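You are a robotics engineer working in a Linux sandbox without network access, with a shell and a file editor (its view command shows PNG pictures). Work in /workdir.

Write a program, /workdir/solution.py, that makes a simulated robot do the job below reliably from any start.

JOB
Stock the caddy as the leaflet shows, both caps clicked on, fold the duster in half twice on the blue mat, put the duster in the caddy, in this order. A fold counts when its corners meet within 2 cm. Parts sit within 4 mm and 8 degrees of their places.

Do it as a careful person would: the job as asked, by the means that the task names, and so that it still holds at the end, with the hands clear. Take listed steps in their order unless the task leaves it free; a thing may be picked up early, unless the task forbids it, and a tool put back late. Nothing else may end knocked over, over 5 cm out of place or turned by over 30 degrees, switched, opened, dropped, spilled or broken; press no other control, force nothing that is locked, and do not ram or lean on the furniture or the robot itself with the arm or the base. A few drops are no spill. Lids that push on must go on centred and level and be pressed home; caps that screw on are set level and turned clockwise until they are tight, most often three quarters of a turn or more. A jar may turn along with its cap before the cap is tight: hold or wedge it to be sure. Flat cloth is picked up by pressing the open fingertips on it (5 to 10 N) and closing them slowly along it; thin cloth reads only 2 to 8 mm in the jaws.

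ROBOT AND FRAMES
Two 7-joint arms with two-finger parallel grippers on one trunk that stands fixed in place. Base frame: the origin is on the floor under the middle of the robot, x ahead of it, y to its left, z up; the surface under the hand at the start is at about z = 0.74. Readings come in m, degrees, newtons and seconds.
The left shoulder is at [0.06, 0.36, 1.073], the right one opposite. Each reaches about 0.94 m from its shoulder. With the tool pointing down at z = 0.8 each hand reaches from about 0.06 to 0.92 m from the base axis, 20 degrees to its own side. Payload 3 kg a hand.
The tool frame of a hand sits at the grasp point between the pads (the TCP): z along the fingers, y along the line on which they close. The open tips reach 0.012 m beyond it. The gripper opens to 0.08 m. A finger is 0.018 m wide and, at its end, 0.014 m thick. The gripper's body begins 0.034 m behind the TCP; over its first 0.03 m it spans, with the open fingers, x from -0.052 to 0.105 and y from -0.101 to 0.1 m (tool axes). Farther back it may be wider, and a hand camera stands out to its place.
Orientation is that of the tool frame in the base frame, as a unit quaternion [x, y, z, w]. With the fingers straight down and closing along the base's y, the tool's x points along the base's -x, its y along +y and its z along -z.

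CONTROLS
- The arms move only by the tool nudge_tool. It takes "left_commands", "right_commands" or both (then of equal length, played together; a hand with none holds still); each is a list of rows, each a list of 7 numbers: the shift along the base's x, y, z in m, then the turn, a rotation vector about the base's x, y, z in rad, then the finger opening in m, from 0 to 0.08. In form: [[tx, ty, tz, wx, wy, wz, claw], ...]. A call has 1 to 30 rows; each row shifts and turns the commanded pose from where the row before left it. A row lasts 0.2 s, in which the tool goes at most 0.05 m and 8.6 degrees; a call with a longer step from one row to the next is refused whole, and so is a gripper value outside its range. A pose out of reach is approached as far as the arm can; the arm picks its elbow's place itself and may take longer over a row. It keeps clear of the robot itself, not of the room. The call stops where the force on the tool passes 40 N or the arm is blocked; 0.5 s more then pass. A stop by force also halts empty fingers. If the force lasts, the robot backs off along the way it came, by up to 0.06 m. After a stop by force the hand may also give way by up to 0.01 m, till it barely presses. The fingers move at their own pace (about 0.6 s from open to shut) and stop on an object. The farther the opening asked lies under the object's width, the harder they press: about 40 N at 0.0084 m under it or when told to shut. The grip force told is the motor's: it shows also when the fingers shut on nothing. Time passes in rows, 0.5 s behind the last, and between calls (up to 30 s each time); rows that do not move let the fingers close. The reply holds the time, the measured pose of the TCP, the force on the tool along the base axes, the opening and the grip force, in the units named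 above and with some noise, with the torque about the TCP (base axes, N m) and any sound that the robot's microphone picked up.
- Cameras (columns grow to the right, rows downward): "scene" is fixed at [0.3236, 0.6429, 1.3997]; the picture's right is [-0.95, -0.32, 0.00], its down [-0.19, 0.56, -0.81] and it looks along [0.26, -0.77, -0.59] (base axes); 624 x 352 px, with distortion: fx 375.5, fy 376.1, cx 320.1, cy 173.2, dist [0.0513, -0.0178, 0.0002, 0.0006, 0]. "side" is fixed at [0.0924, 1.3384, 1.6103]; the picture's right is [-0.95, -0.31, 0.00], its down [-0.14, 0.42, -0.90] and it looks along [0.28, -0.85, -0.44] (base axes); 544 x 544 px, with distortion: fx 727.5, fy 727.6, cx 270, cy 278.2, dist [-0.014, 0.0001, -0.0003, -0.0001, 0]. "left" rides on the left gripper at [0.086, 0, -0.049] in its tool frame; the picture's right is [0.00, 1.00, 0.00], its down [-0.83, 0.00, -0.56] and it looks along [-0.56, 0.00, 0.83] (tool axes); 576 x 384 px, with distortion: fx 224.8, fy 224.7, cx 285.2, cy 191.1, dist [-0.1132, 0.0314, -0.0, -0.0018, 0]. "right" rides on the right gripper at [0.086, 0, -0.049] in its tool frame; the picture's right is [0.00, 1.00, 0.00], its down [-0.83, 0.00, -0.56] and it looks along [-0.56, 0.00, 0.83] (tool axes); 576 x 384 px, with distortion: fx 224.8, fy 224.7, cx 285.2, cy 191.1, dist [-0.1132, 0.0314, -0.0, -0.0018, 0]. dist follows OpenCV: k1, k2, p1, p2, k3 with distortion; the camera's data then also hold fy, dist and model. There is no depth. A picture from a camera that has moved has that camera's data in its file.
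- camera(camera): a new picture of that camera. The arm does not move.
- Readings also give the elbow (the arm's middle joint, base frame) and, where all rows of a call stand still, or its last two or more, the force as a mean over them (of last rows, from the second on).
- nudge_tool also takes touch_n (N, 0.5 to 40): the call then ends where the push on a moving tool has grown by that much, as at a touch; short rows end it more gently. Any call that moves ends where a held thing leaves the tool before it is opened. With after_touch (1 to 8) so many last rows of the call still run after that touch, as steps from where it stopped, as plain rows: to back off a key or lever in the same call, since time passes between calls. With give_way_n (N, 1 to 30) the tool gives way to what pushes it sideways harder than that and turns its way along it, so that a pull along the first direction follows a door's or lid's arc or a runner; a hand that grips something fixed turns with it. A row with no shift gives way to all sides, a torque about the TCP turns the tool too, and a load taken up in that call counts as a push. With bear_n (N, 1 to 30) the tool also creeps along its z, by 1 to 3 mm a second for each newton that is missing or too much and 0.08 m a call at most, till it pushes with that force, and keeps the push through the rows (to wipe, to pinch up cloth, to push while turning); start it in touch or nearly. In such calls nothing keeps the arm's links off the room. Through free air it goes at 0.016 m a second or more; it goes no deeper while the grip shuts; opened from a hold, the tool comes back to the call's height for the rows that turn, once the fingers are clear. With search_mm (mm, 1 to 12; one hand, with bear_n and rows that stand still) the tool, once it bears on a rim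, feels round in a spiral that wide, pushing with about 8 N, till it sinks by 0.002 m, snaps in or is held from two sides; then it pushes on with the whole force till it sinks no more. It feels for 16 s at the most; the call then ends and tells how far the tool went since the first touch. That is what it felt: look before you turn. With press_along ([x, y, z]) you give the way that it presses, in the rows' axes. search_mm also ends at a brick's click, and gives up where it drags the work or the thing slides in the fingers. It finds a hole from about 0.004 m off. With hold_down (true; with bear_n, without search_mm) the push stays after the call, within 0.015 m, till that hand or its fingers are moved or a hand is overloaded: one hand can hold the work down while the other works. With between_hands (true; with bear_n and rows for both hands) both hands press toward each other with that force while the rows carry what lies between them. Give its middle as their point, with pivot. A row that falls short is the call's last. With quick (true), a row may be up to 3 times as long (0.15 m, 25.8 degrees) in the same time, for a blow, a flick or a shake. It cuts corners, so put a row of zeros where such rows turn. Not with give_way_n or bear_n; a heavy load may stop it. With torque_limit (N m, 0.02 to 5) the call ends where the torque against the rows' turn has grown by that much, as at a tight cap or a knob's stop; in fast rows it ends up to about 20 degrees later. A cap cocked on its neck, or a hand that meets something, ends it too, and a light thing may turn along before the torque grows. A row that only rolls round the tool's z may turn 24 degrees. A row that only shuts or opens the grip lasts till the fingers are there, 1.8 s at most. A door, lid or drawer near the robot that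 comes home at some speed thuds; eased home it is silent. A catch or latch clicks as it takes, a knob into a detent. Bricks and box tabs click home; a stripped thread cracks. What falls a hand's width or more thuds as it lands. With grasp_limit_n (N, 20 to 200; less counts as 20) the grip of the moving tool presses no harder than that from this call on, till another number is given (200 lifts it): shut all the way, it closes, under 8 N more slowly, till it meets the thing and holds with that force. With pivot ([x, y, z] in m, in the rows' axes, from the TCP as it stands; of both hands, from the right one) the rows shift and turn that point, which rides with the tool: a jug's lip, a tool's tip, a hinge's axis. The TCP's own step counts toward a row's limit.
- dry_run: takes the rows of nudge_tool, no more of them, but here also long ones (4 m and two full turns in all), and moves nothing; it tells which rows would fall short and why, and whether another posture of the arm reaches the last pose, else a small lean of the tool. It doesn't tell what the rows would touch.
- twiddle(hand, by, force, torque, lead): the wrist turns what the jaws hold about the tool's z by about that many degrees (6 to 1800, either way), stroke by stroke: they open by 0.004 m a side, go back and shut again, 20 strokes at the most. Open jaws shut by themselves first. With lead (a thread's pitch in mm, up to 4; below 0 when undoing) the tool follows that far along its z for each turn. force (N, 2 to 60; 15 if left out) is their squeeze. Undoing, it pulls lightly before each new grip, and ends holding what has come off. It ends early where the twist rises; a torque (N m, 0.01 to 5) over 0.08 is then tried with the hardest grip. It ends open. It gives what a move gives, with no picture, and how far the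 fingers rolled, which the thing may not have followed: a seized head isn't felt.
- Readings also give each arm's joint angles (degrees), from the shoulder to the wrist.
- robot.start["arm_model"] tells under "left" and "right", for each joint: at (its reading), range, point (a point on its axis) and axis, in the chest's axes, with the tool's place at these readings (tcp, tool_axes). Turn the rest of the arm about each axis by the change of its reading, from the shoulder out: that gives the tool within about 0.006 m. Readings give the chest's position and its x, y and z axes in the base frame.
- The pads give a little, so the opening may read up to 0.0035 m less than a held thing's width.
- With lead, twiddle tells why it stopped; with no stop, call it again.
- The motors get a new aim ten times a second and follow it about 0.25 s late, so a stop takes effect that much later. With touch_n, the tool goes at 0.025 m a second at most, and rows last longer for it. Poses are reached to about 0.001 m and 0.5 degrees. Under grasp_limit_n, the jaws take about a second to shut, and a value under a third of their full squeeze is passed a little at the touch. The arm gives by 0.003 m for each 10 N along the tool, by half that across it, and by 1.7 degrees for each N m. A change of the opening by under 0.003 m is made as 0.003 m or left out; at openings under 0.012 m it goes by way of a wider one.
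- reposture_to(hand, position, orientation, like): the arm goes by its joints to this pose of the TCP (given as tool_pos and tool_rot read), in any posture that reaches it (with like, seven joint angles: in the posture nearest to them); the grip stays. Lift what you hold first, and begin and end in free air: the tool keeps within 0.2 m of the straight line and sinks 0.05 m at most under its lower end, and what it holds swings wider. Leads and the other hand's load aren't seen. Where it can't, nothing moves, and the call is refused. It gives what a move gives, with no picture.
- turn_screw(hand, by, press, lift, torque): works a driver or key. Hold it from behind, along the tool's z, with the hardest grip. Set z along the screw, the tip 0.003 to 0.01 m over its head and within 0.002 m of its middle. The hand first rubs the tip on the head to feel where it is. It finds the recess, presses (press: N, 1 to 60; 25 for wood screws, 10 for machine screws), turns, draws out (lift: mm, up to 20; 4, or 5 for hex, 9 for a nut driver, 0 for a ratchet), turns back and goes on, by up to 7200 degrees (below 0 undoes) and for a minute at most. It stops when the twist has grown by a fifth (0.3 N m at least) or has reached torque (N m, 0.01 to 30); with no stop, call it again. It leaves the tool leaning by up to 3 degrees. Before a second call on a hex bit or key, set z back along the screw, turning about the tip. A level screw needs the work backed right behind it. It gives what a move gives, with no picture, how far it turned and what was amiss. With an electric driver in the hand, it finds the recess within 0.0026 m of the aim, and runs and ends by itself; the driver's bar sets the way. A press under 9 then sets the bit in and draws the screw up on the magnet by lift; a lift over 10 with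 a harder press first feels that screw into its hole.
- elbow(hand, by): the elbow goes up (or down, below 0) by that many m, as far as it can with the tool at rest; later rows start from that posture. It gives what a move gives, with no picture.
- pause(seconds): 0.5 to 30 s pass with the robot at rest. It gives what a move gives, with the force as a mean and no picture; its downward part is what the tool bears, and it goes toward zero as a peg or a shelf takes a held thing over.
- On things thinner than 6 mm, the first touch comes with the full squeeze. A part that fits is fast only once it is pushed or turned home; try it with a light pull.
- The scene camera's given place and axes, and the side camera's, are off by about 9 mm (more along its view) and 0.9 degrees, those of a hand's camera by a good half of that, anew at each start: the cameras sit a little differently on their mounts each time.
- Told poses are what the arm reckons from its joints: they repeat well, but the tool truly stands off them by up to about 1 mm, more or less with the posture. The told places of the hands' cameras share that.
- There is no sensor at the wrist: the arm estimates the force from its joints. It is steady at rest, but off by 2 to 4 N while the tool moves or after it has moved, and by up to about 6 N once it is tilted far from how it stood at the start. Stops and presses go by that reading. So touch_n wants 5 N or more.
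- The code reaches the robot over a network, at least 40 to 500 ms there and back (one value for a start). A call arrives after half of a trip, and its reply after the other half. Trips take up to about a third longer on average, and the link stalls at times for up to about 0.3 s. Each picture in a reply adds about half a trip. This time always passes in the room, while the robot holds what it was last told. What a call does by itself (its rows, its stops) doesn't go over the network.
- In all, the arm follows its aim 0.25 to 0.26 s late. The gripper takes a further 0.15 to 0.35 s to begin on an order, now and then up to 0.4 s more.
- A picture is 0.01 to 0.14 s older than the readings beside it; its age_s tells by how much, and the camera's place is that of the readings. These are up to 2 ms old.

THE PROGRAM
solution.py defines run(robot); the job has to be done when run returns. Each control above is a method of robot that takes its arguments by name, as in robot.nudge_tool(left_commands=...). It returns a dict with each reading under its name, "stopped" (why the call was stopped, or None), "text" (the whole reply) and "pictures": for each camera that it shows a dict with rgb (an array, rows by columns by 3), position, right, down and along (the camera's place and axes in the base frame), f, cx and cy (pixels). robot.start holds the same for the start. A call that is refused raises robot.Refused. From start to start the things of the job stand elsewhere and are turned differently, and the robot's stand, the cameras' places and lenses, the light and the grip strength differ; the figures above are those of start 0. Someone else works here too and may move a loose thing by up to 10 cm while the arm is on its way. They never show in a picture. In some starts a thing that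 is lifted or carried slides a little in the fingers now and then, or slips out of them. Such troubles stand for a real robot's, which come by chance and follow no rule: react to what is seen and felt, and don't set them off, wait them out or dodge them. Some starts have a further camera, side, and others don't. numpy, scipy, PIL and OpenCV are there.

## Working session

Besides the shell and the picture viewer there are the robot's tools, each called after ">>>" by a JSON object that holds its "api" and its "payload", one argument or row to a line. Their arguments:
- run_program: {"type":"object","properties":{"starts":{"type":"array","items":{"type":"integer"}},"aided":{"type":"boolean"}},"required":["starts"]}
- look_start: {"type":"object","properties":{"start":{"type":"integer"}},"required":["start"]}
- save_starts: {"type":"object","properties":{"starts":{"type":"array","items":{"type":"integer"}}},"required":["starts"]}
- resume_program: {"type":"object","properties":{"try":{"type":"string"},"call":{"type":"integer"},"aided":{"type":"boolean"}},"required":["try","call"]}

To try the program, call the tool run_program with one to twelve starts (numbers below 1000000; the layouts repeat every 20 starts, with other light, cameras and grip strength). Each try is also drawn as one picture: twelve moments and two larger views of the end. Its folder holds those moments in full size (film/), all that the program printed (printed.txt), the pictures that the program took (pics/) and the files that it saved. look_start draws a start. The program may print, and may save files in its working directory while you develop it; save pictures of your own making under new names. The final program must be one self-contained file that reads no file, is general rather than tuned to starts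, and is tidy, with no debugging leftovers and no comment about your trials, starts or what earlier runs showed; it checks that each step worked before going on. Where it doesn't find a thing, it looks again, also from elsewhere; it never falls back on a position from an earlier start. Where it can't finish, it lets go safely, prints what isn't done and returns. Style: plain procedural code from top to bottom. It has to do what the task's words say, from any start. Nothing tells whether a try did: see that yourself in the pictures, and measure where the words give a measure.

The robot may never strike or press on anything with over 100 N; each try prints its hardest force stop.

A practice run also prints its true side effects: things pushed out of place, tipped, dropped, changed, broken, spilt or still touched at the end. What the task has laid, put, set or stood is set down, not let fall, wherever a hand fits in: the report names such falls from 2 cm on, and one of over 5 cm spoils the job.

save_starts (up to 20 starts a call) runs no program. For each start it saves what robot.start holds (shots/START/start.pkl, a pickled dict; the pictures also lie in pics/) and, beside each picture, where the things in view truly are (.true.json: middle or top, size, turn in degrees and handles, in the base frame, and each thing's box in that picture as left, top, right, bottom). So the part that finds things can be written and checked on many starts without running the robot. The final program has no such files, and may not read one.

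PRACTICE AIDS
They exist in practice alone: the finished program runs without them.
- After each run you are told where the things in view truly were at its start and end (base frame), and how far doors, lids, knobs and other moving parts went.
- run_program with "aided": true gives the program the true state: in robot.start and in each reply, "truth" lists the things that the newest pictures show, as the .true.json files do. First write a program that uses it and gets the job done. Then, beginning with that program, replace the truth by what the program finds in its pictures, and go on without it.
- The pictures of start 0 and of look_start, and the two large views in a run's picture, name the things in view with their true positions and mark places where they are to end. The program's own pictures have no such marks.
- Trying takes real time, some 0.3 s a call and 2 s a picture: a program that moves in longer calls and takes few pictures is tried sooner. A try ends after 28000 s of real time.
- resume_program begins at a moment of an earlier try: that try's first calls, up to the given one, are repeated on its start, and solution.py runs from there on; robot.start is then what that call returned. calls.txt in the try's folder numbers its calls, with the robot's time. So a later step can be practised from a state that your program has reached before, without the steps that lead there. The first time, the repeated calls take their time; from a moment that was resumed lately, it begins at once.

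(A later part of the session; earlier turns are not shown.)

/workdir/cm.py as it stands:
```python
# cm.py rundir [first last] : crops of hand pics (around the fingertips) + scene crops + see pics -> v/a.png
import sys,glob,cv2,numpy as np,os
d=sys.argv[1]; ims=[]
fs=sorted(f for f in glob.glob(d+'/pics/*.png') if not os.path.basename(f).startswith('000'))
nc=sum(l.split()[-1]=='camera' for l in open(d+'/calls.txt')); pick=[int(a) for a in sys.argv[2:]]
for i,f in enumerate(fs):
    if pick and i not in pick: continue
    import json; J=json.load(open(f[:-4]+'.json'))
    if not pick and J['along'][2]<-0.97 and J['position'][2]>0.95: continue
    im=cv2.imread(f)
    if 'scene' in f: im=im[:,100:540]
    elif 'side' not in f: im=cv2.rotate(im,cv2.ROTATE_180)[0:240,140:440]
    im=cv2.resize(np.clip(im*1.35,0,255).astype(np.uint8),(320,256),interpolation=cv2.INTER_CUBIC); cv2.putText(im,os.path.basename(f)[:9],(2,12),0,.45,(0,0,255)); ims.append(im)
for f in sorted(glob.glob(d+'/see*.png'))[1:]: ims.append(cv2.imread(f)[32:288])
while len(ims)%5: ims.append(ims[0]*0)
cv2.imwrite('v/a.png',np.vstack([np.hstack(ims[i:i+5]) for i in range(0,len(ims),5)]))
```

```bash
cd /workdir && cat src/d_stock.py
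```

```text
# ---------------------------------------------------------------- keeping the hand clear

# The hand as boxes in the tool frame: from x, to x, half the width in y, from and to how far behind the TCP.
HAND_BOXES = [(-0.024, 0.024, 0.103, 0.034, 0.11), (-0.033, 0.033, 0.103, 0.06, 0.15),
              (-0.053, 0.0, 0.022, 0.044, 0.1), (0.0, 0.107, 0.02, 0.038, 0.1)]
HAND_CORNERS = np.vstack([grid(box[:2], (-box[2], box[2]), (-box[3], -box[4])) for box in HAND_BOXES])
SHELF_CORNER = np.array([0.2, -0.03])            # of the shelves beside the table, from the mat's near right corner


def arm_points(hand, place, along):
    """Where the wrist and the elbow come to be, and the side to which the forearm bulges."""
    knuckle = place - 0.207 * along - SHOULDERS[hand]
    outward = unit(knuckle - (knuckle @ along) * along)
    wrist = knuckle - 0.088 * outward
    span, way = np.linalg.norm(wrist), unit(wrist)
    ahead = (span ** 2 + 0.327 ** 2 - 0.393 ** 2) / (2 * span)
    elbow = ahead * way + np.sqrt(max(0.327 ** 2 - ahead ** 2, 0)) * unit(UP - way[2] * way)
    return wrist + SHOULDERS[hand], elbow + SHOULDERS[hand], np.cross(along, outward) * np.sign(SHOULDERS[hand][1])


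def spare_reach(hand, place, angles):
    """How far the arm is from being stretched or folded up in this pose; negative where it cannot take it."""
    yaw, lean = np.append(angles, 0)[:2]
    if abs(yaw - middle_yaw(hand, place)) > 150 - abs(lean):
        return -1.0
    wrist = arm_points(hand, place, facing(*np.ravel(angles)).apply(UP))[0]
    span = np.linalg.norm(wrist - SHOULDERS[hand])
    return min(0.705 - span, span - 0.23)


def wrist_balls(hand, place, along):
    """Balls (x, y, z, radius) that fill the wrist and the forearm."""
    wrist, elbow, bulge = arm_points(hand, place, along)
    back = unit(elbow - wrist)
    return np.array([(*(place - behind * along), 0.048) for behind in (0.13, 0.16, 0.19, 0.22, 0.25)]
                    + [(*wrist, 0.06), (*(wrist + 0.06 * bulge), 0.05), (*(wrist + 0.06 * bulge + 0.1 * back), 0.04),
                       (*(wrist + 0.2 * back), 0.065)])


def arm_balls(hand, place, angles):
    """The whole hand and forearm as balls, for the other hand to keep clear of."""
    turn = facing(*np.ravel(angles))
    skin = np.vstack([grid(np.linspace(low, high, 3), np.linspace(-half, half, int(half / 0.015) + 1), (-near, -far))
                      for low, high, half, near, far in HAND_BOXES])
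    return np.vstack([np.c_[place + turn.apply(skin), np.zeros(len(skin))], wrist_balls(hand, place, turn.apply(UP))])


def clearance(hand, place, angles, opening, points):
    """How near the hand and the forearm come to points or balls."""
    turn = facing(*np.ravel(angles))
    local = turn.inv().apply(points[:, :3] - place)
    fingers = [(-0.01, 0.01, opening / 2 + 0.015, -TIP, 0.01), (-0.012, 0.012, opening / 2 + 0.028, 0.01, 0.04)]
    gaps = [np.linalg.norm(points[:, :3] - ball[:3], axis=1) - ball[3] for ball in wrist_balls(hand, place, turn.apply(UP))]
    for low, high, half, near, far in HAND_BOXES + fingers:
        outside = np.abs(local - ((low + high) / 2, 0, -(near + far) / 2)) - ((high - low) / 2, half, (far - near) / 2)
        gaps.append(np.linalg.norm(np.maximum(outside, 0), axis=1) + np.minimum(outside.max(axis=1), 0))
    return np.min(gaps - points[:, 3:].sum(axis=1), initial=1.0)


def room_around(job, hand, place, angles, opening, points):
    """How near the arm comes to the points, the table and the shelves."""
    turn = facing(*np.ravel(angles))
    wrist, elbow, _ = arm_points(hand, place, turn.apply(UP))
    corners = place + turn.apply(HAND_CORNERS)
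    beyond = on_mat(job, np.vstack([corners, place - 0.26 * turn.apply(UP), wrist])) - SHELF_CORNER
    shelves = np.linalg.norm(np.maximum(beyond, 0), axis=1) + np.minimum(beyond.max(axis=1), 0)
    shelves[-2:] -= 0.052
    post = np.linalg.norm(on_mat(job, elbow) - SHELF_CORNER + 0.02) - 0.17
    return min(clearance(hand, place, angles, opening, points), shelves.min(), post, corners[:, 2].min() - TABLE)


def obstacles(job, but=()):
    """Points on the leaflet, the post of the shelves, the caddy and the parts."""
    board = board_points(np.linspace(-LEAFLET_HALF, LEAFLET_HALF, 22), np.linspace(0, 1, 16))
    prop = np.array([(0.193 - 0.1 * k, y, 0.185 * k) for y in (-0.19, 0.19) for k in np.linspace(0, 1, 8)])
    post = grid(*SHELF_CORNER, np.arange(0, 0.7, 0.015))
    rim = np.linspace(-0.09, 0.09, 13)
    caddy = np.vstack([grid(np.linspace(-0.032, 0.032, 5), rim, BLOCK_TOP), grid(TRAY_MIDDLE - 0.09, rim, 0.02),
                       grid(TRAY_MIDDLE + rim, (-0.09, 0.09), 0.02)])
    points = [placed(np.vstack([board, prop]), job["leaflet"]), placed(post, job["mat"]), placed(caddy, job["caddy"])]
    return np.vstack(points + [hull_of(name, *pose) for name, pose in job["parts"].items() if name not in but])


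def travel(job, hand, goal, angles, claw=None):
    """Goes up, across and down to the goal, on a way that keeps clear of everything; returns why it stopped."""
    angles = np.append(angles, [0, 0])[:3]
    start, start_angles, points = tool_pos(job, hand), tool_angles(job, hand), obstacles(job)
    inward = unit(mat_point(job, 0.1, 0.35) - (start + goal)[:2] / 2)
    ways = []
    for extra, aside in ((0, 0), (0.05, 0), (0, 0.07), (0.1, 0), (0.05, 0.07), (0.05, 0.14), (0.16, 0), (0.22, 0.07)):
        height = min(max(start[2], goal[2], TABLE + 0.13) + extra, max(start[2], goal[2], TABLE + 0.36)) - TABLE
        way = [(at(start, height), start_angles), (at(goal, height), angles), (goal, angles)]
        if aside:
            way[1:1] = [(at(start[:2] + aside * inward, height), start_angles), (at(goal[:2] + aside * inward, height), angles)]
        gaps = [room_around(job, hand, first + k * (last - first), first_angles + k * (last_angles - first_angles), OPEN, points)
                for (first, first_angles), (last, last_angles) in zip(way, way[1:-1]) for k in np.linspace(0, 1, 13)]
        ways.append((min(gaps), way))
        if min(gaps) >= min(0.012, gaps[0] - 0.002, gaps[-1] - 0.002):
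            break
    return follow(job, {hand: max(ways, key=lambda way: way[0])[1]}, claw=claw, rest=1) or tuck_elbow(job, hand)


def look_from(job, xy, height, yaw, lean=0.0):
    """A picture of the right hand's camera from about this pose, drawn toward the open mat where need be."""
    points, inward = obstacles(job), unit(mat_point(job, 0.15, 0.35) - xy[:2])
    for k in range(16):
        place = at(xy[:2] + 0.015 * k * inward, height)
        if room_around(job, "right", place, (yaw, lean), OPEN, points) > 0.015 and spare_reach("right", place, (yaw, lean)) > 0:
            break
    travel(job, "right", place, (yaw, lean))
    return look(job, "right")


def best_angles(job, place, opening, but, leans, lift):
    """The yaw and lean with which the right hand has most room at a place and above it."""
    points = obstacles(job, but)
    points = points[np.linalg.norm(points[:, :2] - place[:2], axis=1) < 0.35]
    yaw_now, outward = tool_angles(job, "right")[0], middle_yaw("right", place) - 45

    def merit(angles):
        reach = min(spare_reach("right", place + rise * UP, angles) for rise in (0, lift))
        if reach < 0:
            return reach - 1
        room = min(room_around(job, "right", place + rise * UP, angles, opening, points) for rise in (0, lift / 2, lift))
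        from_duster = clearance("right", place, angles, opening, job["heap"])
        bumps = sum(np.linalg.norm(place[:2] - spot[:2]) < 0.03 and np.abs(angles - tried).max() < 25 for spot, tried in job["bumps"])
        return (min(room, 0.016) + 0.3 * min(from_duster, 0.012) + 0.2 * min(reach, 0.015) - 1e-4 * abs(angles[1])
                - 1e-5 * abs(angles[0] - yaw_now) - 4e-5 * max(abs(angles[0] - outward) - 80, 0) - 0.02 * bumps)

    return max(grid(outward + np.arange(-105, 186, 7.5), leans), key=merit)


# ---------------------------------------------------------------- stocking the caddy

def find_heap(job, views):
    """Points inside the crumpled duster."""
    points = placed(grid(np.arange(0, 0.5, 0.012), np.arange(0, MAT_SIZE[1], 0.012), (0.005, 0.02, 0.035, 0.05)), job["mat"])
    pixels = [project(view, points)[:, None] for view in views]
    seen = np.array([sample(view["masks"]["seen"], own)[:, 0] for view, own in zip(views, pixels)])
    yellow = np.array([sample(view["masks"]["yellow"], own)[:, 0] for view, own in zip(views, pixels)])
    return points[(yellow * seen).sum(axis=0) > np.maximum(0.8 * seen.sum(axis=0), 1.5)]


def survey(job):
    """Finds the mat, the leaflet, the caddy and the parts, and how the right hand's camera sits on its mount."""
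    views = [make_view(job, hand, job["now"]["pictures"][hand]) for hand in HANDS]
    follow(job, {hand: [(at(tool_pos(job, hand), 0.38), None)] for hand in HANDS})
    for ahead in (0.42, 0.58, 0.32):
        follow(job, {"left": [(at((ahead, 0.32), 0.38), -70)], "right": [(at((ahead, -0.2), 0.4), (0, -15))]}, rest=1)
        views += [look(job, hand) for hand in HANDS]
        job["mat"], mat_rating = find_mat(views)
        job["caddy"], caddy_rating = find_caddy(views, (*mat_point(job, 0.25, 0.25), 0), (0.24, 0.24, 180))
        if min(mat_rating, caddy_rating) > 0.4:
            break
    else:
        raise RuntimeError("the mat or the caddy was not found")
    job["leaflet"], _ = find_leaflet(job, views)
    views += [look_from(job, mat_point(job, ahead, left), 0.26, yaw) for ahead, left, yaw in ((0.16, 0.42, 0), (0.26, 0.2, 0))]
    close = [look_from(job, job["caddy"][:2] + ahead * heading(yaw), height, yaw)
             for yaw, height, ahead in ((-75, 0.13, 0.02), (0, 0.13, 0.0), (0, 0.13, 0.08), (80, 0.13, 0.02))]
    rough, _ = find_caddy(close, job["caddy"], (0.12, 0.12, 36))
    values, share = fit_caddy(job, close + views[-1:], rough, np.zeros(6))
    print("calib", values.round(4), share)
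    job["caddy"], job["mount"]["right"] = values[:3], values[3:]
    views = [mounted(view, values[3:]) for view in views[1:-2:2] + views[-2:] + close]
    job["mat"], _ = find_mat(views, job["mat"])
    job["leaflet"], _ = find_leaflet(job, views)
    job["heap"] = find_heap(job, views)
    job["duster"] = job["heap"].mean(axis=0)[:2] if len(job["heap"]) else mat_point(job, 0.2, 0.5)
    for name in PARTS:
        pose, rating = find_standing(job, views, name, mat_point(job, 0.3, 0.33), 0.33)
        print(name, pose[0].round(4), round(rating, 2))
        if rating > 0.2:
            job["parts"][name] = pose


def update_things(job, view, held=None):
    """Follows the caddy and the loose parts that the view shows, in case someone has moved them."""
    pose, share = fit_caddy(job, [view], job["caddy"])
    outline = caddy_outline(view, job["caddy"])
    near = np.linalg.norm(view["place"][:2] - job["caddy"][:2]) < 0.22
    if near and share < 0.5 and unhidden(job, outline).mean() > 0.5:
        pose, share = fit_caddy(job, [view], find_caddy([view], job["caddy"], (0.12, 0.12, 48))[0])
        print("caddy sought", pose, share)
    if near and share > 0.6 and unhidden(job, outline).mean() > 0.4:
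        job["caddy"] = pose
        job["parts"].update({name: (seat_of(job, name), UP) for name in job["stocked"]})
    for name, (foot, axis) in list(job["parts"].items()):
        rating, count = rate_part([past_others(job, view, name)], name, foot, axis)
        if name not in job["stocked"] + [held] and count[0] > 0.9 and rating[0] < 0.2:
            pose, rating = find_standing(job, [view], name, foot, 0.12)
            print("  moved?", name, pose[0].round(4), round(rating, 2))
            if rating > 0.55:
                job["parts"][name] = pose


def search_part(job, name):
    """Looks for a part from one place after another."""
    views = []
    job["parts"].pop(name, None)
    for ahead, left, yaw in ((0.14, 0.36, 0), (0.28, 0.2, 0), (0.24, 0.42, -60), (0.2, 0.36, 80), (0.08, 0.2, 20)):
        views.append(look_from(job, mat_point(job, ahead, left), 0.24, yaw))
        pose, rating = find_standing(job, views, name, mat_point(job, 0.3, 0.33), 0.38)
        print("  search", name, pose[0].round(4), round(rating, 2))
        if len(views) > 1 and rating > 0.4:
            job["parts"][name] = pose
            return
    raise RuntimeError(f"the {name} was not found")


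def seat_of(job, name):
    """Where the foot of a part belongs."""
    part = PARTS[name]
    if "on" in part:
        return seat_of(job, part["on"]) + part["seat"] / 1000 * UP
    return placed([(0, HOLES[part["hole"]][0], FLOOR)], job["caddy"])[0]


def pick_part(job, name):
    """Grips a standing part; returns its foot and axis in the tool frame, or None."""
    part = PARTS[name]
    width, grip = part["radius"] / 500, part["grip"] / 1000
    opening = width + 0.018
    hover = max(0.125, part["height"] / 1000 + 0.035)
    for _ in range(4):
        if name not in job["parts"]:
            search_part(job, name)
        before = {other: pose[0] for other, pose in job["parts"].items()}
        angles = best_angles(job, at(before[name], grip), opening, [name], (0, 10, 20, 30, -15, -30), 0.12)
        travel(job, "right", at(before[name], hover), angles, opening)
        view = look(job, "right")
        update_things(job, view)
        pose, rating = find_standing(job, [view], name, job["parts"][name][0], 0.02)
        print("hover", name, angles.round(), pose[0].round(4), round(rating, 2))
        if rating < 0.4:
            del job["parts"][name]
            continue
        job["parts"][name] = pose
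        if all(np.linalg.norm(job["parts"][other][0] - foot) < 0.006 for other, foot in before.items()):
            break
    else:
        return None

    grip = max(grip, 0.014 + 0.006 * abs(np.sin(np.radians(angles[1]))))
    if move(job, "right", at(pose[0], grip), angles, step=0.02, rest=1):
        job["bumps"].append((pose[0], angles))
        return None
    set_claw(job, ["right"], 0, grasp_limit_n=30)
    print("  grip", tool_pos(job, "right"), jaw_width(job, "right"))
    if abs(jaw_width(job, "right") - width + 0.001) > 0.004:
        set_claw(job, ["right"], opening)
        return None
    del job["parts"][name]
    into_tool = tool_rot(job, "right").inv()
    return into_tool.apply(pose[0] - tool_pos(job, "right")) * (1, 0, 1), unit(into_tool.apply(UP) * (1, 0, 1))


def held_pose(job, held):
    return tool_pos(job, "right") + tool_rot(job, "right").apply(held[0]), tool_rot(job, "right").apply(held[1])


def still_held(job, name):
    return jaw_width(job, "right") > 0.008


def track_held(job, view, name, held):
    """How the part lies in the fingers now: it may have slid or swung between the pads."""
    def slid(values):
        values = np.asarray(values, float)
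        swing = Rotation.from_rotvec(values[..., 3:] * (0, 1, 0), degrees=True)
        return swing.apply(held[0]) + values[..., :3], swing.apply(held[1])

    def pose_of(values):
        return held_pose(job, slid(values))

    (foot, axis), share = fit_part(job, [view], name, pose_of, [np.zeros(4)], (0.0002, 0.0003, 0.0015, 1.5))
    first = share
    if share < 0.6:
        rough, _ = best_pose(lambda values: rate_part([view], name, *pose_of(values))[0],
                             (0, 0, 0.004, 0), (0.009, 0, 0.021, 40), (0.003, 1, 0.003, 5))
        starts = [rough + (x, 0, -0.6 * x, swing) for x in (-0.004, 0, 0.004) for swing in (-6, 0, 6)]
        starts += [(0, 0, down, swing) for down in (0, 0.003, 0.006) for swing in (-6, 0, 6)]
        moved, moved_share = fit_part(job, [view], name, pose_of, starts, (0.002, 0.0003, 0.003, 6))
        if moved_share > share + 0.15:
            (foot, axis), share = moved, moved_share
    into_tool = tool_rot(job, "right").inv()
    new = into_tool.apply(foot - tool_pos(job, "right")), into_tool.apply(axis)
    print("  held", round(first, 2), round(share, 2), ((new[0] - held[0]) * 1000).round(1), (57.3 * (new[1] - held[1])).round(1))
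    return new, share


def bring_over(job, held, goal, yaw):
    """The hand's place and angles that set the held part upright with its foot at the goal."""
    angles = (yaw, np.degrees(np.arctan2(-held[1][0], -held[1][2])))
    return goal - facing(*angles).apply(held[0]), angles


def push_home(job, name, held, seat):
    """Lowers the part into its hole or clicks the cap on; returns whether it is home."""
    def left_to_go():
        return held_pose(job, held)[0][2] - seat[2]

    is_cap = "on" in PARTS[name]
    job["heard"] = ""
    shift(job, "right", -(left_to_go() + 0.004) * UP, step=0.0025, touch_n=6)
    print("  touch", round(left_to_go(), 4), job["heard"], ((held_pose(job, held)[0] - seat) * 1000).round(1))
    if left_to_go() > 0.006:
        play(job, {"right": [[0] * 7] * 4}, bear_n=6, search_mm=4, press_along=[0, 0, -1])
        shift(job, "right", -(left_to_go() + 0.004) * UP, step=0.0025, touch_n=6)
        print("  searched", round(left_to_go(), 4), job["heard"], ((held_pose(job, held)[0] - seat) * 1000).round(1))
    if is_cap and "snap" not in job["heard"] and left_to_go() < 0.006:
        shift(job, "right", -(left_to_go() + 0.011) * UP, step=0.0015, touch_n=28, grasp_limit_n=45)
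        print("  pressed", round(left_to_go(), 4), job["heard"])
    return "snap" in job["heard"] if is_cap else left_to_go() < 0.006


def is_seated(job, view, name):
    """Whether the view shows the part in its place; its exact foot is noted."""
    seat = seat_of(job, name)
    (foot, _), share = fit_part(job, [view], name, lambda xy: (np.append(xy, seat[2]), UP), [seat[:2]], (0.003, 0.003), BLOCK_TOP + 0.003)
    print("  seated", name, ((foot - seat) * 1000).round(1), round(share, 2))
    return share > 0.5 and np.linalg.norm(foot - seat) < 0.004


def place_part(job, name, held):
    """Carries the held part to its place and lets go of it there."""
    part = PARTS[name]
    base = part.get("on")
    opening = part["radius"] / 500 + 0.012
    mouth = (PARTS[base]["height"] - part["seat"]) / 1000 if base else BLOCK_TOP - FLOOR
    shift(job, "right", (TABLE + 0.118 - held_pose(job, held)[0][2]) * UP, step=0.025)
    for _ in range(4):
        if not still_held(job, name):
            break
        place, (_, lean) = bring_over(job, held, seat_of(job, name), 0)
        yaw = best_angles(job, at(seat_of(job, name), place[2] - TABLE), opening, [base], [lean], 0.06)[0]
        if travel(job, "right", *bring_over(job, held, seat_of(job, name) + (mouth + 0.015) * UP, yaw)) and still_held(job, name):
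            job["bumps"].append((seat_of(job, name), (yaw, lean)))
            continue
        if not still_held(job, name):
            break
        view, planned = look(job, "right"), seat_of(job, name)
        held, _ = track_held(job, view, name, held)
        job["parts"][name] = held_pose(job, held)
        update_things(job, view, name)
        del job["parts"][name]
        seat = seat_of(job, name)
        print("  over", yaw.round(), job["caddy"].round(4))
        if np.linalg.norm(seat - planned) > 0.008:
            continue
        move(job, "right", *bring_over(job, held, seat + (mouth + 0.003) * UP, yaw), step=0.006, rest=1)
        if push_home(job, name, held, seat):
            break
        shift(job, "right", (mouth + 0.02) * UP, step=0.01)
    else:
        raise RuntimeError(f"the {name} does not go into its place")
    set_claw(job, ["right"], opening)
    move(job, "right", at(tool_pos(job, "right"), max(0.135, tool_pos(job, "right")[2] - TABLE)), step=0.02, rest=1)


def stock_part(job, name):
    for _ in range(6):
        held = pick_part(job, name)
        if held is None:
            continue
        place_part(job, name, held)
        view = look(job, "right")
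        update_things(job, view)
        if is_seated(job, view, name):
            job["stocked"].append(name)
            job["parts"][name] = (seat_of(job, name), UP)
            return
    raise RuntimeError(f"the {name} is not in its place")
```

```bash
cd /workdir && cat src/e_cloth.py src/t_common.py src/t_fold.py; cat l.sh b.sh
```

```text
# ---------------------------------------------------------------- spreading the duster

PINCH = 0.03                     # the opening with which the fingertips are set on the cloth


def work_line(job):
    """How far from the mat's right edge the middle of the free part of the mat lies."""
    caddy = placed(grid((BLOCK_HALF[0], TRAY_MIDDLE - BLOCK_HALF[1]), (-BLOCK_HALF[1], BLOCK_HALF[1]), 0), job["caddy"])
    return max((on_mat(job, caddy)[:, 1].max() + MAT_SIZE[1]) / 2, MAT_SIZE[1] - 0.18)


def park_left(job):
    travel(job, "left", at((0.42, max(mat_point(job, 0, MAT_SIZE[1])[1] + 0.2, 0.36)), 0.3), -70)


def area_of(outline):
    return cv2.contourArea(outline.astype(np.float32), True)


def duster_outline(job, view, height=0.002):
    """The duster's outline, anticlockwise in steps of 2 mm, or None."""
    ahead, left = np.arange(-0.1, 0.62, 0.001), np.arange(-0.02, 0.9, 0.001)
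    pixels = project(view, placed(grid(ahead, left, height), job["mat"])).reshape(len(ahead), len(left), 2)
    yellow = sample(view["masks"]["yellow"], pixels) > 0.5
    yellow = cv2.morphologyEx(yellow.astype(np.uint8), cv2.MORPH_OPEN, np.ones((3, 3)))
    yellow = cv2.morphologyEx(yellow, cv2.MORPH_CLOSE, np.ones((5, 5)))
    contour = max(cv2.findContours(yellow, cv2.RETR_EXTERNAL, cv2.CHAIN_APPROX_NONE)[0], key=cv2.contourArea, default=None)
    if contour is None or cv2.contourArea(contour) < 3000:
        return None
    line = placed(np.c_[ahead[contour[:, 0, 1]], left[contour[:, 0, 0]], np.zeros(len(contour))], job["mat"])[:, :2]
    line = ndimage.gaussian_filter1d(line[::int(np.sign(area_of(line)))], 1.5, axis=0, mode="wrap")
    along = np.cumsum(np.linalg.norm(line - np.roll(line, 1, axis=0), axis=1))
    steps = np.arange(0, along[-1], 0.002)
    return np.c_[np.interp(steps, along, line[:, 0], period=along[-1]), np.interp(steps, along, line[:, 1], period=along[-1])]


def look_down(job, xy, height):
    """A view with the right hand's camera straight above this place."""
    angles = (165, -24)
    return look_from(job, xy - facing(*angles).apply(CAMERA_PLACE)[:2], height, *angles)


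def see_duster(job, height=0.33):
    """The duster's outline as seen from above it."""
    for _ in range(5):
        job["claw"]["right"] = OPEN
        view = look_down(job, job["duster"], height)
        outline = duster_outline(job, view)
        if outline is None:
            job["duster"] = mat_point(job, 0.2, 0.6 if on_mat(job, job["duster"])[1] < 0.4 else 0.25)
            continue
        job["duster"] = (outline.min(axis=0) + outline.max(axis=0)) / 2
        job["view"] = view
        if np.linalg.norm(job["duster"] - view["place"][:2]) < 0.07:
            return outline
    raise RuntimeError("the duster was not found")


def tips_of(outline):
    """The outline's outward corners, each with how much it looks like a corner of the cloth itself."""
    def turning(reach):
        before, after = outline - np.roll(outline, reach, axis=0), np.roll(outline, -reach, axis=0) - outline
        return wrap(bearing(after.T) - bearing(before.T)), after - before

    (near, _), (middle, inward), (far, _) = turning(5), turning(11), turning(20)
    sharp = near + middle
    tips = []
    for index in np.flatnonzero((sharp == ndimage.maximum_filter1d(sharp, 15, mode="wrap")) & (middle > 25)):
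        square = np.exp(-((middle[index] - 88) / 22) ** 2 - ((far[index] - middle[index] - 3) / 25) ** 2
                        - (max(middle[index] - near[index] - 8, 0) / 20) ** 2)
        tips.append({"index": index, "place": outline[index], "inward": unit(inward[index]), "turn": middle[index],
                     "corner": max(square, 0.45 * np.clip((middle[index] - 40) / 60, 0, 1))})
    return tips


def pair_merit(outline, first, second):
    """How much it promises to lift the duster by two tips, the second of which follows the first."""
    chord = second["place"] - first["place"]
    between = np.roll(outline, -first["index"], axis=0)[:(second["index"] - first["index"]) % len(outline) + 1]
    bulge = (between - first["place"]) @ heading(bearing(chord) - 90)
    length = np.linalg.norm(chord)
    straight = np.exp(-(bulge.max() / 0.012) ** 2 - (bulge.min() / 0.025) ** 2)
    corners = first["corner"] + second["corner"] + 2 * first["corner"] * second["corner"]
    return (0.1 < length < 0.275) * (0.15 + corners) * (0.25 + straight) * (0.1 + length)


def within_reach(hand, place, angles):
    """The angles, tilted toward or away from the shoulder as far as it takes to reach the place."""
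    across = np.append(heading(bearing(place - SHOULDERS[hand]) - 90), 0)
    options = []
    for tilt in (0, 8, -8, 16, -16, 24, -24, 32, 40):
        yaw, pitch, roll = (Rotation.from_rotvec(tilt * across, degrees=True) * facing(*angles) * DOWN.inv()).as_euler("ZYX", degrees=True)
        options.append(np.array([angles[0] + wrap(yaw - angles[0]), -pitch, roll]))
    return max(options, key=lambda option: min(spare_reach(hand, place, option), 0.012))


def plan_pinch(job, spots, yaws):
    """The angles with which the hands best pinch at their spots, each near one of its yaws; None if there are none."""
    points, options = obstacles(job), {}
    for hand, spot in spots.items():
        place, options[hand] = at(spot, TIP), []
        for off, lean in grid((0, 25, -25, 45, -45, 70, -70, 90, -90, 135, -135, 180), (0, 15, -15, -28)):
            angles = np.array([middle_yaw(hand, place) + wrap(yaws[hand] + off - middle_yaw(hand, place)), lean])
            if (min(spare_reach(hand, place + rise * UP, angles) for rise in (0, 0.08)) > 0
                    and room_around(job, hand, place, angles, PINCH, points) > 0.008):
                options[hand].append((abs(off) / 90 + abs(lean) / 60, angles))
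        options[hand].sort(key=lambda option: option[0])
    if len(spots) == 1:
        return next(((cost, {hand: angles}) for cost, angles in options[hand]), None)
    plans = []
    for left_cost, left in options["left"][:14]:
        balls = arm_balls("left", at(spots["left"], TIP), left)
        for right_cost, right in options["right"][:14]:
            gap = clearance("right", at(spots["right"], TIP), right, PINCH, balls)
            if gap > 0.01:
                plans.append((left_cost + right_cost + 25 * max(0.04 - gap, 0), {"left": left, "right": right}))
    return min(plans, key=lambda plan: plan[0], default=None)


def pinch(job, spots, angles):
    """Pinches up the cloth at the spots; returns whether every hand has got hold of it."""
    both = len(spots) == 2
    for hand in reversed(HANDS):
        if hand in spots:
            aside = 0.12 * unit(SHOULDERS[hand][:2] - spots[hand] + 4 * (spots[hand] - spots["right"])) if both and hand == "left" else 0
            if travel(job, hand, at(spots[hand] + aside, 0.1), angles[hand], PINCH):
                return False
    if follow(job, {hand: [(at(spot, 0.1), angles[hand]), (at(spot, 0.035), angles[hand])] for hand, spot in spots.items()}, step=0.025):
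        return False
    for deeper in (0, 0.006, 0.012):
        empty = [hand for hand in spots if not holds_cloth(job, hand)]
        if not empty:
            break
        if deeper:
            follow(job, {hand: [(at(spots[hand], 0.035), None)] for hand in empty}, step=0.02)
        places = {hand: spots[hand] + deeper * unit(job["duster"] - spots[hand]) for hand in empty}
        if deeper:
            follow(job, {hand: [(at(places[hand], 0.035), None)] for hand in empty}, claw=PINCH, rest=2)
        follow(job, {hand: [(at(places[hand], TIP + 0.002), angles[hand])] for hand in empty}, step=0.005, touch_n=7)
        play(job, dict.fromkeys(empty, [[0] * 6 + [PINCH]] * 4), bear_n=8)
        play(job, dict.fromkeys(empty, [[0] * 7] * 4), bear_n=8, grasp_limit_n=20)
        follow(job, {hand: [(at(places[hand], 0.03), None)] for hand in empty}, step=0.01, rest=2)
        print("  pinched", job["now"]["clock"], [(jaw_width(job, hand), job["now"][hand + "_gripper_force"]) for hand in spots])
    return all(holds_cloth(job, hand) for hand in spots)


def holds_cloth(job, hand):
    return job["claw"][hand] == 0 and jaw_width(job, hand) > 0.0008


def let_go(job, hands):
    set_claw(job, hands, PINCH)
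    follow(job, {hand: [(at(tool_pos(job, hand), max(0.12, tool_pos(job, hand)[2] - TABLE)), None)] for hand in hands}, step=0.025)
    if "left" in hands:
        shift(job, "left", 0.12 * np.append(unit((SHOULDERS["left"] + 3 * tool_pos(job, "left") - 4 * tool_pos(job, "right"))[:2]), 0))
        park_left(job)


def lay_out(job, hands):
    """Lifts the held duster till it hangs free, and draws it toward the robot while it sinks onto the mat."""
    angles = {hand: tool_angles(job, hand) for hand in hands}
    middle, line = np.mean([tool_pos(job, hand)[:2] for hand in hands], axis=0), work_line(job)
    offsets = {hand: tool_pos(job, hand)[:2] - middle for hand in hands}
    both = len(hands) == 2
    turn = wrap(job["mat"][2] + 90 - bearing(offsets["left"])) if both else 0
    length = 0.27 if both else 0.34
    far = min(on_mat(job, job["leaflet"])[0] - 0.03, 0.15 + length)

    def poses(centre, height, share=1):
        legs = {}
        for hand in hands:
            place = at(centre + placed([(*offsets[hand], 0)], (0, 0, share * turn))[0, :2], height)
            yaw = np.clip(angles[hand][0] + share * turn, *middle_yaw(hand, place) + np.array([-115, 115]))
            legs[hand] = place, within_reach(hand, place, np.array([yaw, *angles[hand][1:]]))
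        return legs

    def go(way, **options):
        return follow(job, {hand: [legs[hand] for legs in way] for hand in hands}, **options)

    start = mat_point(job, 0.25, line)
    go([poses(middle, 0.2, 0)] + [poses(middle + k * (start - middle), length + 0.06, k) for k in (0, 0.25, 0.5, 0.75, 1)], step=0.03)
    if both:
        offsets = {hand: 0.123 * unit(offset) for hand, offset in offsets.items()}
        go([poses(start, length + 0.06)], step=0.003, touch_n=6)
        half = np.linalg.norm(tool_pos(job, "left") - tool_pos(job, "right")) / 2 - 0.003
        offsets = {hand: half * unit(offset) for hand, offset in offsets.items()}
        print("  stretched", round(2 * half, 3), [jaw_width(job, hand) for hand in hands], [tool_force(job, hand)[1] for hand in hands])
    go([poses(mat_point(job, far, line), length + 0.04)], step=0.03, rest=4)
    shot(job, *hands)
    go([poses(mat_point(job, ahead, line), height) for ahead, height in ((far - 0.01, length), (length - 0.015, length - 0.05), (0.06, 0.028))], step=0.025)
    job["duster"] = mat_point(job, 0.03 + length / 2, line)


def choose_grip(job, outline):
    """Where the hands are to take hold of the duster next, and with which angles."""
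    tips = tips_of(outline)
    pairs = sorted(((pair_merit(outline, first, second), i, k) for i, first in enumerate(tips) for k, second in enumerate(tips)), reverse=True)
    if 0: print(" tips", [(i, t["place"].round(3).tolist(), int(t["turn"]), round(float(t["corner"]), 2)) for i, t in enumerate(tips)])
    print(" pairs", [(round(float(m), 3), i, k) for m, i, k in pairs[:4]])
    for merit, i, k in pairs[:6]:
        ends = [tip["place"] + 0.02 * tip["inward"] for tip in (tips[i], tips[k])]
        plans = []
        for left, right in (ends, ends[::-1]):
            way = bearing(left - right)
            plan = abs(wrap(way - 90)) < 110 and plan_pinch(job, {"left": left, "right": right}, {"left": way + 180, "right": way})
            if plan and merit > 0.08:
                plans.append((plan[0] + abs(wrap(way - 90)) / 90, {"left": left, "right": right}, plan[1]))
        if plans:
            return min(plans, key=lambda plan: plan[0])[1:]
    middle = outline.mean(axis=0)
    for tip in sorted(tips, key=lambda tip: -tip["corner"] - 8 * np.linalg.norm(tip["place"] - middle)):
        for hand in reversed(HANDS):
            spots = {hand: tip["place"] + 0.02 * tip["inward"]}
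            plan = plan_pinch(job, spots, {hand: wrap(bearing(tip["inward"]) - middle_yaw(hand, spots[hand]), 180) + middle_yaw(hand, spots[hand])})
            if plan:
                return spots, plan[1]
    raise RuntimeError("the duster is out of reach")


def spread_duster(job):
    """Lifts and lays out the duster until it lies flat; returns its outline."""
    for _ in range(ROUNDS):
        outline = see_duster(job)
        report(job, outline)
        (_, sides, _) = cv2.minAreaRect(outline.astype(np.float32))
        if min(sides) > 0.235 and area_of(outline) > 0.93 * sides[0] * sides[1] and sum(tip["turn"] > 70 for tip in tips_of(outline)) == 4:
            return outline
        spots, angles = choose_grip(job, outline)
        draw(job, outline, spots, angles)
        if pinch(job, spots, angles):
            lay_out(job, list(spots))
        let_go(job, list(spots))
    raise RuntimeError("the duster does not lie flat")

def say(job, tag, hand='right'):
    n=job['now']
    print(tag, n['clock'], n[hand+'_tool_pos'], n[hand+'_wrist_force'], n[hand+'_gripper_width'], n[hand+'_gripper_force'], (n['stopped'] or '')[:20])
def begin(robot):
    return {'robot': robot, 'now': robot.start, 'claw': {h: (0.0 if robot.start[h+'_gripper_force']>3 else min(0.08,robot.start[h+'_gripper_width'])) for h in HANDS}, 'T': {}, 'heard':'',
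      'balance':{}, 'mount':{h:np.zeros(6) for h in HANDS}, 'parts':{}, 'stocked':[], 'bumps':[], 'heap':np.zeros((0,3))}
_play = play
def play(job, rows, **o):
    s = _play(job, rows, **o)
    if s and 'as much as was asked' not in s: print('STOP', job['now']['clock'], s)
    x={k:v for k,v in job['now'].items() if not k.startswith(('left_','right_','chest','text','clock','stopped','pict','truth','arm_m','head','stops so')) and 'joints allow' not in k}
    if x: print('NOTE', job['now']['clock'], x)
    return s
def dump(job):
    print('STATE', repr({k:(job[k].round(5).tolist()) for k in ('mat','leaflet','caddy')}|{'mount':job['mount']['right'].round(4).tolist()}))
ROUNDS=7
def snap(job,cam):
    r=job['robot'].camera(camera=cam)
    for t in r.get('truth',[]):
        if t['name']=='duster': job['T']=t
    return r
_look=look
def look(job,hand):
    real=job['robot']
    class Spy:
        def camera(self,camera):
            r=real.camera(camera=camera); job['rgb']=r['pictures'][camera]['rgb']
            for t in r.get('truth',[]):
                if t['name']=='duster': job['T']=t
            return r
    job['robot']=Spy()
    try: return _look(job,hand)
    finally: job['robot']=real
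def report(job,outline):
    job['n']=job.get('n',0)+1
    s=cv2.minAreaRect(outline.astype(np.float32))[1]
    print('SEE',job['n'],job['now']['clock'],'area',round(area_of(outline),4),np.round(s,3),job['T'].get('lies_open'),job['T'].get('top_z'),cs(job))
    draw(job,outline,{},{})
def draw(job,outline,spots,angles):
    if spots: print(' grip',{h:(spots[h].round(3).tolist(),np.round(angles[h]).tolist()) for h in spots})
    c=(outline.min(0)+outline.max(0))/2; t=np.arange(-0.2,0.2,0.00125)[:320]
    X=np.stack(np.broadcast_arrays(c[0]-t[:,None],c[1]-t[None,:],TABLE+0.002),-1)
    im=cv2.remap(job['rgb'][:,:,::-1].copy(),project(job['view'],X).astype(np.float32),None,cv2.INTER_CUBIC)
    px=lambda p:(int(round((c[1]-p[1]+.2)*800)),int(round((c[0]-p[0]+.2)*800)))
    for p in outline[::3]: cv2.circle(im,px(p),0,(255,255,255),-1)
    for i,p in enumerate(job['T'].get('own_corners',[])): cv2.circle(im,px(p),2,(0,0,255),-1); cv2.putText(im,str(i),px(p),0,.4,(0,0,255))
    for h,p in spots.items():
        d=heading(angles[h][0]+90)*0.015; cv2.line(im,px(p-d),px(p+d),(255,0,0) if h=='left' else (0,160,0),2)
    cv2.imwrite(f"see{job['n']:02d}.png",im)
    np.savez(f"see{job['n']:02d}.npz",outline=outline,corners=np.array(job['T'].get('own_corners',[])))
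def restore(job,st):
    for k in ('mat','leaflet','caddy'): job[k]=np.array(st[k])
    job['mount']['right']=np.array(st['mount']); job['stocked']=list(PARTS); job['parts']={n:(seat_of(job,n),UP) for n in PARTS}
    job['duster']=mat_point(job,0.16,0.5)

ST0={'mat':[0.40096,-0.51544,0.24],'leaflet':[0.85336,-0.1006,3.24],'caddy':[0.66621,-0.38576,-0.154],'mount':[0.5074,-0.5396,-6.2138,0.3376,0.5252,-0.4082]}
def corners(job): return np.array(job['T']['own_corners'])[:,:2]
def cs(job): return ' '.join('(%d %d %d)'%tuple(np.round((np.array(c)-(0,0,TABLE))*1000)) for c in job['T'].get('own_corners',[]))
def shot(job,*hands):
    for h in hands: snap(job,h); job['k']=job.get('k',0)+1
    print('  C',job['now']['clock'],cs(job),[((tool_pos(job,h)-(0,0,TABLE))*1000).round().astype(int).tolist() for h in hands if h in HANDS])
def nominal(job):
    o=see_duster(job); report(job,o)
    box=cv2.boxPoints(cv2.minAreaRect(o.astype(np.float32))).astype(float); C=corners(job)
    return [min(box,key=lambda b:np.linalg.norm(b-c)) for c in C], box.mean(0)
def iron(job,corner,out,force=5,tilt=1.5):
    spot=corner-0.07*out
    mid=middle_yaw('right',at(spot,0)); yaw=mid+wrap(bearing(out)+90-mid,180)
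    roll=tilt*np.sign(heading(yaw+90)@out)
    travel(job,'right',at(spot,0.04),(yaw,0,roll),0.0)
    move(job,'right',at(spot,TIP),step=0.005,touch_n=6)
    rows=[[0]*7]*3+[[*out*0.004,0,0,0,0,o] for o in np.linspace(0.008,0.08,10)]+[[0]*6+[0.08]]
    play(job,{'right':rows[:8]},bear_n=force); shot(job,'right')
    play(job,{'right':rows[8:]},bear_n=force); shot(job,'right')
    shift(job,'right',0.04*UP)
def legs(job,ahead,h,half,roll=0):
    line=work_line(job)
    return {hand:(at(mat_point(job,ahead,line+s*half),h),within_reach(hand,at(mat_point(job,ahead,line+s*half),h),np.array([-s*90.,0,s*roll]))) for hand,s in (('left',1),('right',-1))}
def go(job,way,half,**o): 
    way=[legs(job,w[0],w[1],half,*w[2:]) for w in way]
    return follow(job,{h:[l[h] for l in way] for h in HANDS},**o)
def press_open(job,hands,wide=0.04):
    follow(job,{h:[(at(tool_pos(job,h),0.012),None)] for h in hands},step=0.005,touch_n=6)
    play(job, dict.fromkeys(hands,[[0]*6+[o] for o in [0,0]+list(np.linspace(0.012,wide,8))]), bear_n=4); shot(job,*hands)
    follow(job, {hand: [(at(tool_pos(job, hand), 0.06), None)] for hand in hands}, step=0.02)
    let_go(job,hands)
def grab(job,spots,yaws):
    a=plan_pinch(job,spots,yaws)[1]; print(a)
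    if not pinch(job,spots,a): raise RuntimeError('pinch')
ST65={'mat': [0.4012, -0.566, 0.2], 'leaflet': [0.77987, -0.16947, 0.8], 'caddy': [0.6852, -0.46599, 0.6997], 'mount': [-2.5823, 1.8713, 1.4882, 0.5059, -0.0078, -0.2412]}
ST30={'mat': [0.4488, -0.5168, -0.13333], 'leaflet': [0.86785, -0.08232, 0.13333], 'caddy': [0.61677, -0.43639, -97.46314], 'mount': [2.3467, 0.7201, 8.7258, 0.2787, -0.5084, -0.4847]}
ST31={'mat': [0.1984, -0.5168, -0.06667], 'leaflet': [0.65084, -0.12531, 0.73333], 'caddy': [0.46602, -0.38559, 0.04623], 'mount': [-2.3548, 5.9405, -3.1353, 0.3147, -0.094, -0.0953]}
ST58={'mat': [0.349, -0.5666, -0.2], 'leaflet': [0.79432, -0.18014, 0.0], 'caddy': [0.50188, -0.48377, -92.15363], 'mount': [-0.9503, -2.4721, 5.1102, -0.4904, 0.2965, -0.0078]}
def wipe_open(job,outs,wide=0.05,force=4):
    follow(job,{h:[(at(tool_pos(job,h),0.013),None)] for h in outs},step=0.005,touch_n=5)
    play(job,{h:[[0]*7]*3+[[*out*wide/16,0,0,0,0,o] for o in np.linspace(wide/8,wide,8)]+[[0]*6+[wide]] for h,out in outs.items()}, bear_n=force); shot(job,*outs)
    follow(job, {hand: [(at(tool_pos(job, hand), 0.06), None)] for hand in outs}, step=0.02)
    let_go(job,list(outs))
def across(hand,spot,way,roll):
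    mid=middle_yaw(hand,at(spot,0)); yaw=mid+wrap(bearing(way)+90-mid,180)
    return np.array([yaw,0,roll*np.sign(heading(yaw+90)@way)])
def sweep(job,starts,outs,tilt=1.5,force=4):
    ang={h:across(h,starts[h],outs[h],tilt) for h in starts}
    follow(job,{h:[(at(starts[h],0.06),ang[h])] for h in starts},claw=0.012,rest=2)
    follow(job,{h:[(at(starts[h],0.03),ang[h])] for h in starts})
    follow(job,{h:[(at(starts[h],TIP),ang[h])] for h in starts},step=0.005,touch_n=6)
    play(job,{h:[[0]*6+[0.012]]*4+[[*outs[h]*0.0034,0,0,0,0,o] for o in np.linspace(0.0188,0.08,10)]+[[0]*6+[0.08]] for h in starts},bear_n=force); shot(job,*starts)
    follow(job,{h:[(at(tool_pos(job,h),0.06),None)] for h in starts},step=0.02)
def scoop(job,hand,edge,inward,depth,gap=0.008,t2=0.0028,force=8,rows=10):
    def pose(op):
        roll=min(np.degrees(t2/(op+0.014)),5); spot=edge+(depth-op/2)*inward
        return at(spot,-op/2*np.radians(roll)),across(hand,edge,inward,roll)
    op=depth+gap; p,ang=pose(op)
    follow(job,{hand:[(p+0.07*UP,ang),(p+0.03*UP,ang)]},claw=op)
    move(job,hand,p+TIP*UP,step=0.005,touch_n=6)
    play(job,{hand:[[0]*6+[op]]*5},bear_n=force); z0=tool_pos(job,hand)[2]; f0=tool_force(job,hand)[2]; t0=job['now'][hand+'_ft_torque']
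    R=[]
    for o in np.linspace(op,0.004,rows+1)[1:]:
        q,b=pose(o); R.append([*(q-p),*(facing(*b)*facing(*ang).inv()).as_rotvec(),o]); p,ang=q,b
    play(job,{hand:[[0]*6+[op]]*3+R+[[0]*7]},bear_n=force,grasp_limit_n=200)
    p=tool_pos(job,hand); w0=jaw_width(job,hand); f1=tool_force(job,hand)[2]
    move(job,hand,at(p,0.06),step=0.02,rest=3); print('  z',round(z0-TABLE,4),round(p[2]-TABLE,4),'f',f0,f1,t0,'w',w0,jaw_width(job,hand)); shot(job,hand)

def run(robot):
    job = begin(robot); restore(job,ST65)
    job['duster']=np.array([0.563,-0.069])
    X,Y=np.eye(2)
    try:
        N,m=nominal(job)
        u,v=unit(N[3]-N[0]),unit(N[1]-N[0])
        spots={'left':N[0]+0.025*u+0.02*v,'right':N[1]+0.025*u-0.02*v}
        goals={'left':N[3]-0.034*u+0.02*v,'right':N[2]-0.034*u-0.02*v}
        grab(job,spots,{'left':-90,'right':90})
        follow(job,{h:[(at(spots[h]+k*(goals[h]-spots[h]),z),None) for k,z in ((.25,.075),(.52,.11),(.8,.075),(1,.03))] for h in HANDS},step=0.02); shot(job,'right')
        set_claw(job,HANDS,0.03); follow(job,{h:[(at(goals[h],0.06),None)] for h in HANDS}); shot(job,'right')
        sweep(job,{h:goals[h]-0.04*u for h in HANDS},dict.fromkeys(HANDS,u))
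        let_go(job,HANDS)
        o=see_duster(job); report(job,o); C=corners(job)
        for edge,inward,depth in (((C[1]+C[2])/2-0.025*u,-v,0.045),((C[0]+C[3])/2-0.025*u,v,0.035),(C.mean(0),-u,0.045),((C[1]+C[2])/2-0.07*u,-v,0.045),((C[0]+C[3])/2-0.07*u,v,0.06)):
            o=see_duster(job); e=np.array([inward[1],-inward[0]]); near=o[np.abs((o-edge)@e)<0.008]; edge=edge+((near-edge)@inward).min()*inward
            scoop(job,'right',edge,inward,depth)
            move(job,'right',at(tool_pos(job,'right'),0.025),step=0.02); set_claw(job,['right'],0.04); shift(job,'right',0.04*UP)
            sweep(job,{'right':edge+0.08*inward},{'right':-inward})
        report(job,see_duster(job))
    except RuntimeError as e: print('FAILED',e)
    print(' '*2500)
cd /workdir; d=$(ls -d runs/* | tail -1); cut -c1-300 $d/printed.txt | grep -v '^ *$'; tail -1 $d/calls.txt; python cm.py $d "$@"
cd /workdir; cat src/[a-s]_*.py src/t_common.py src/t_$1.py > solution.py; python -m py_compile solution.py
```

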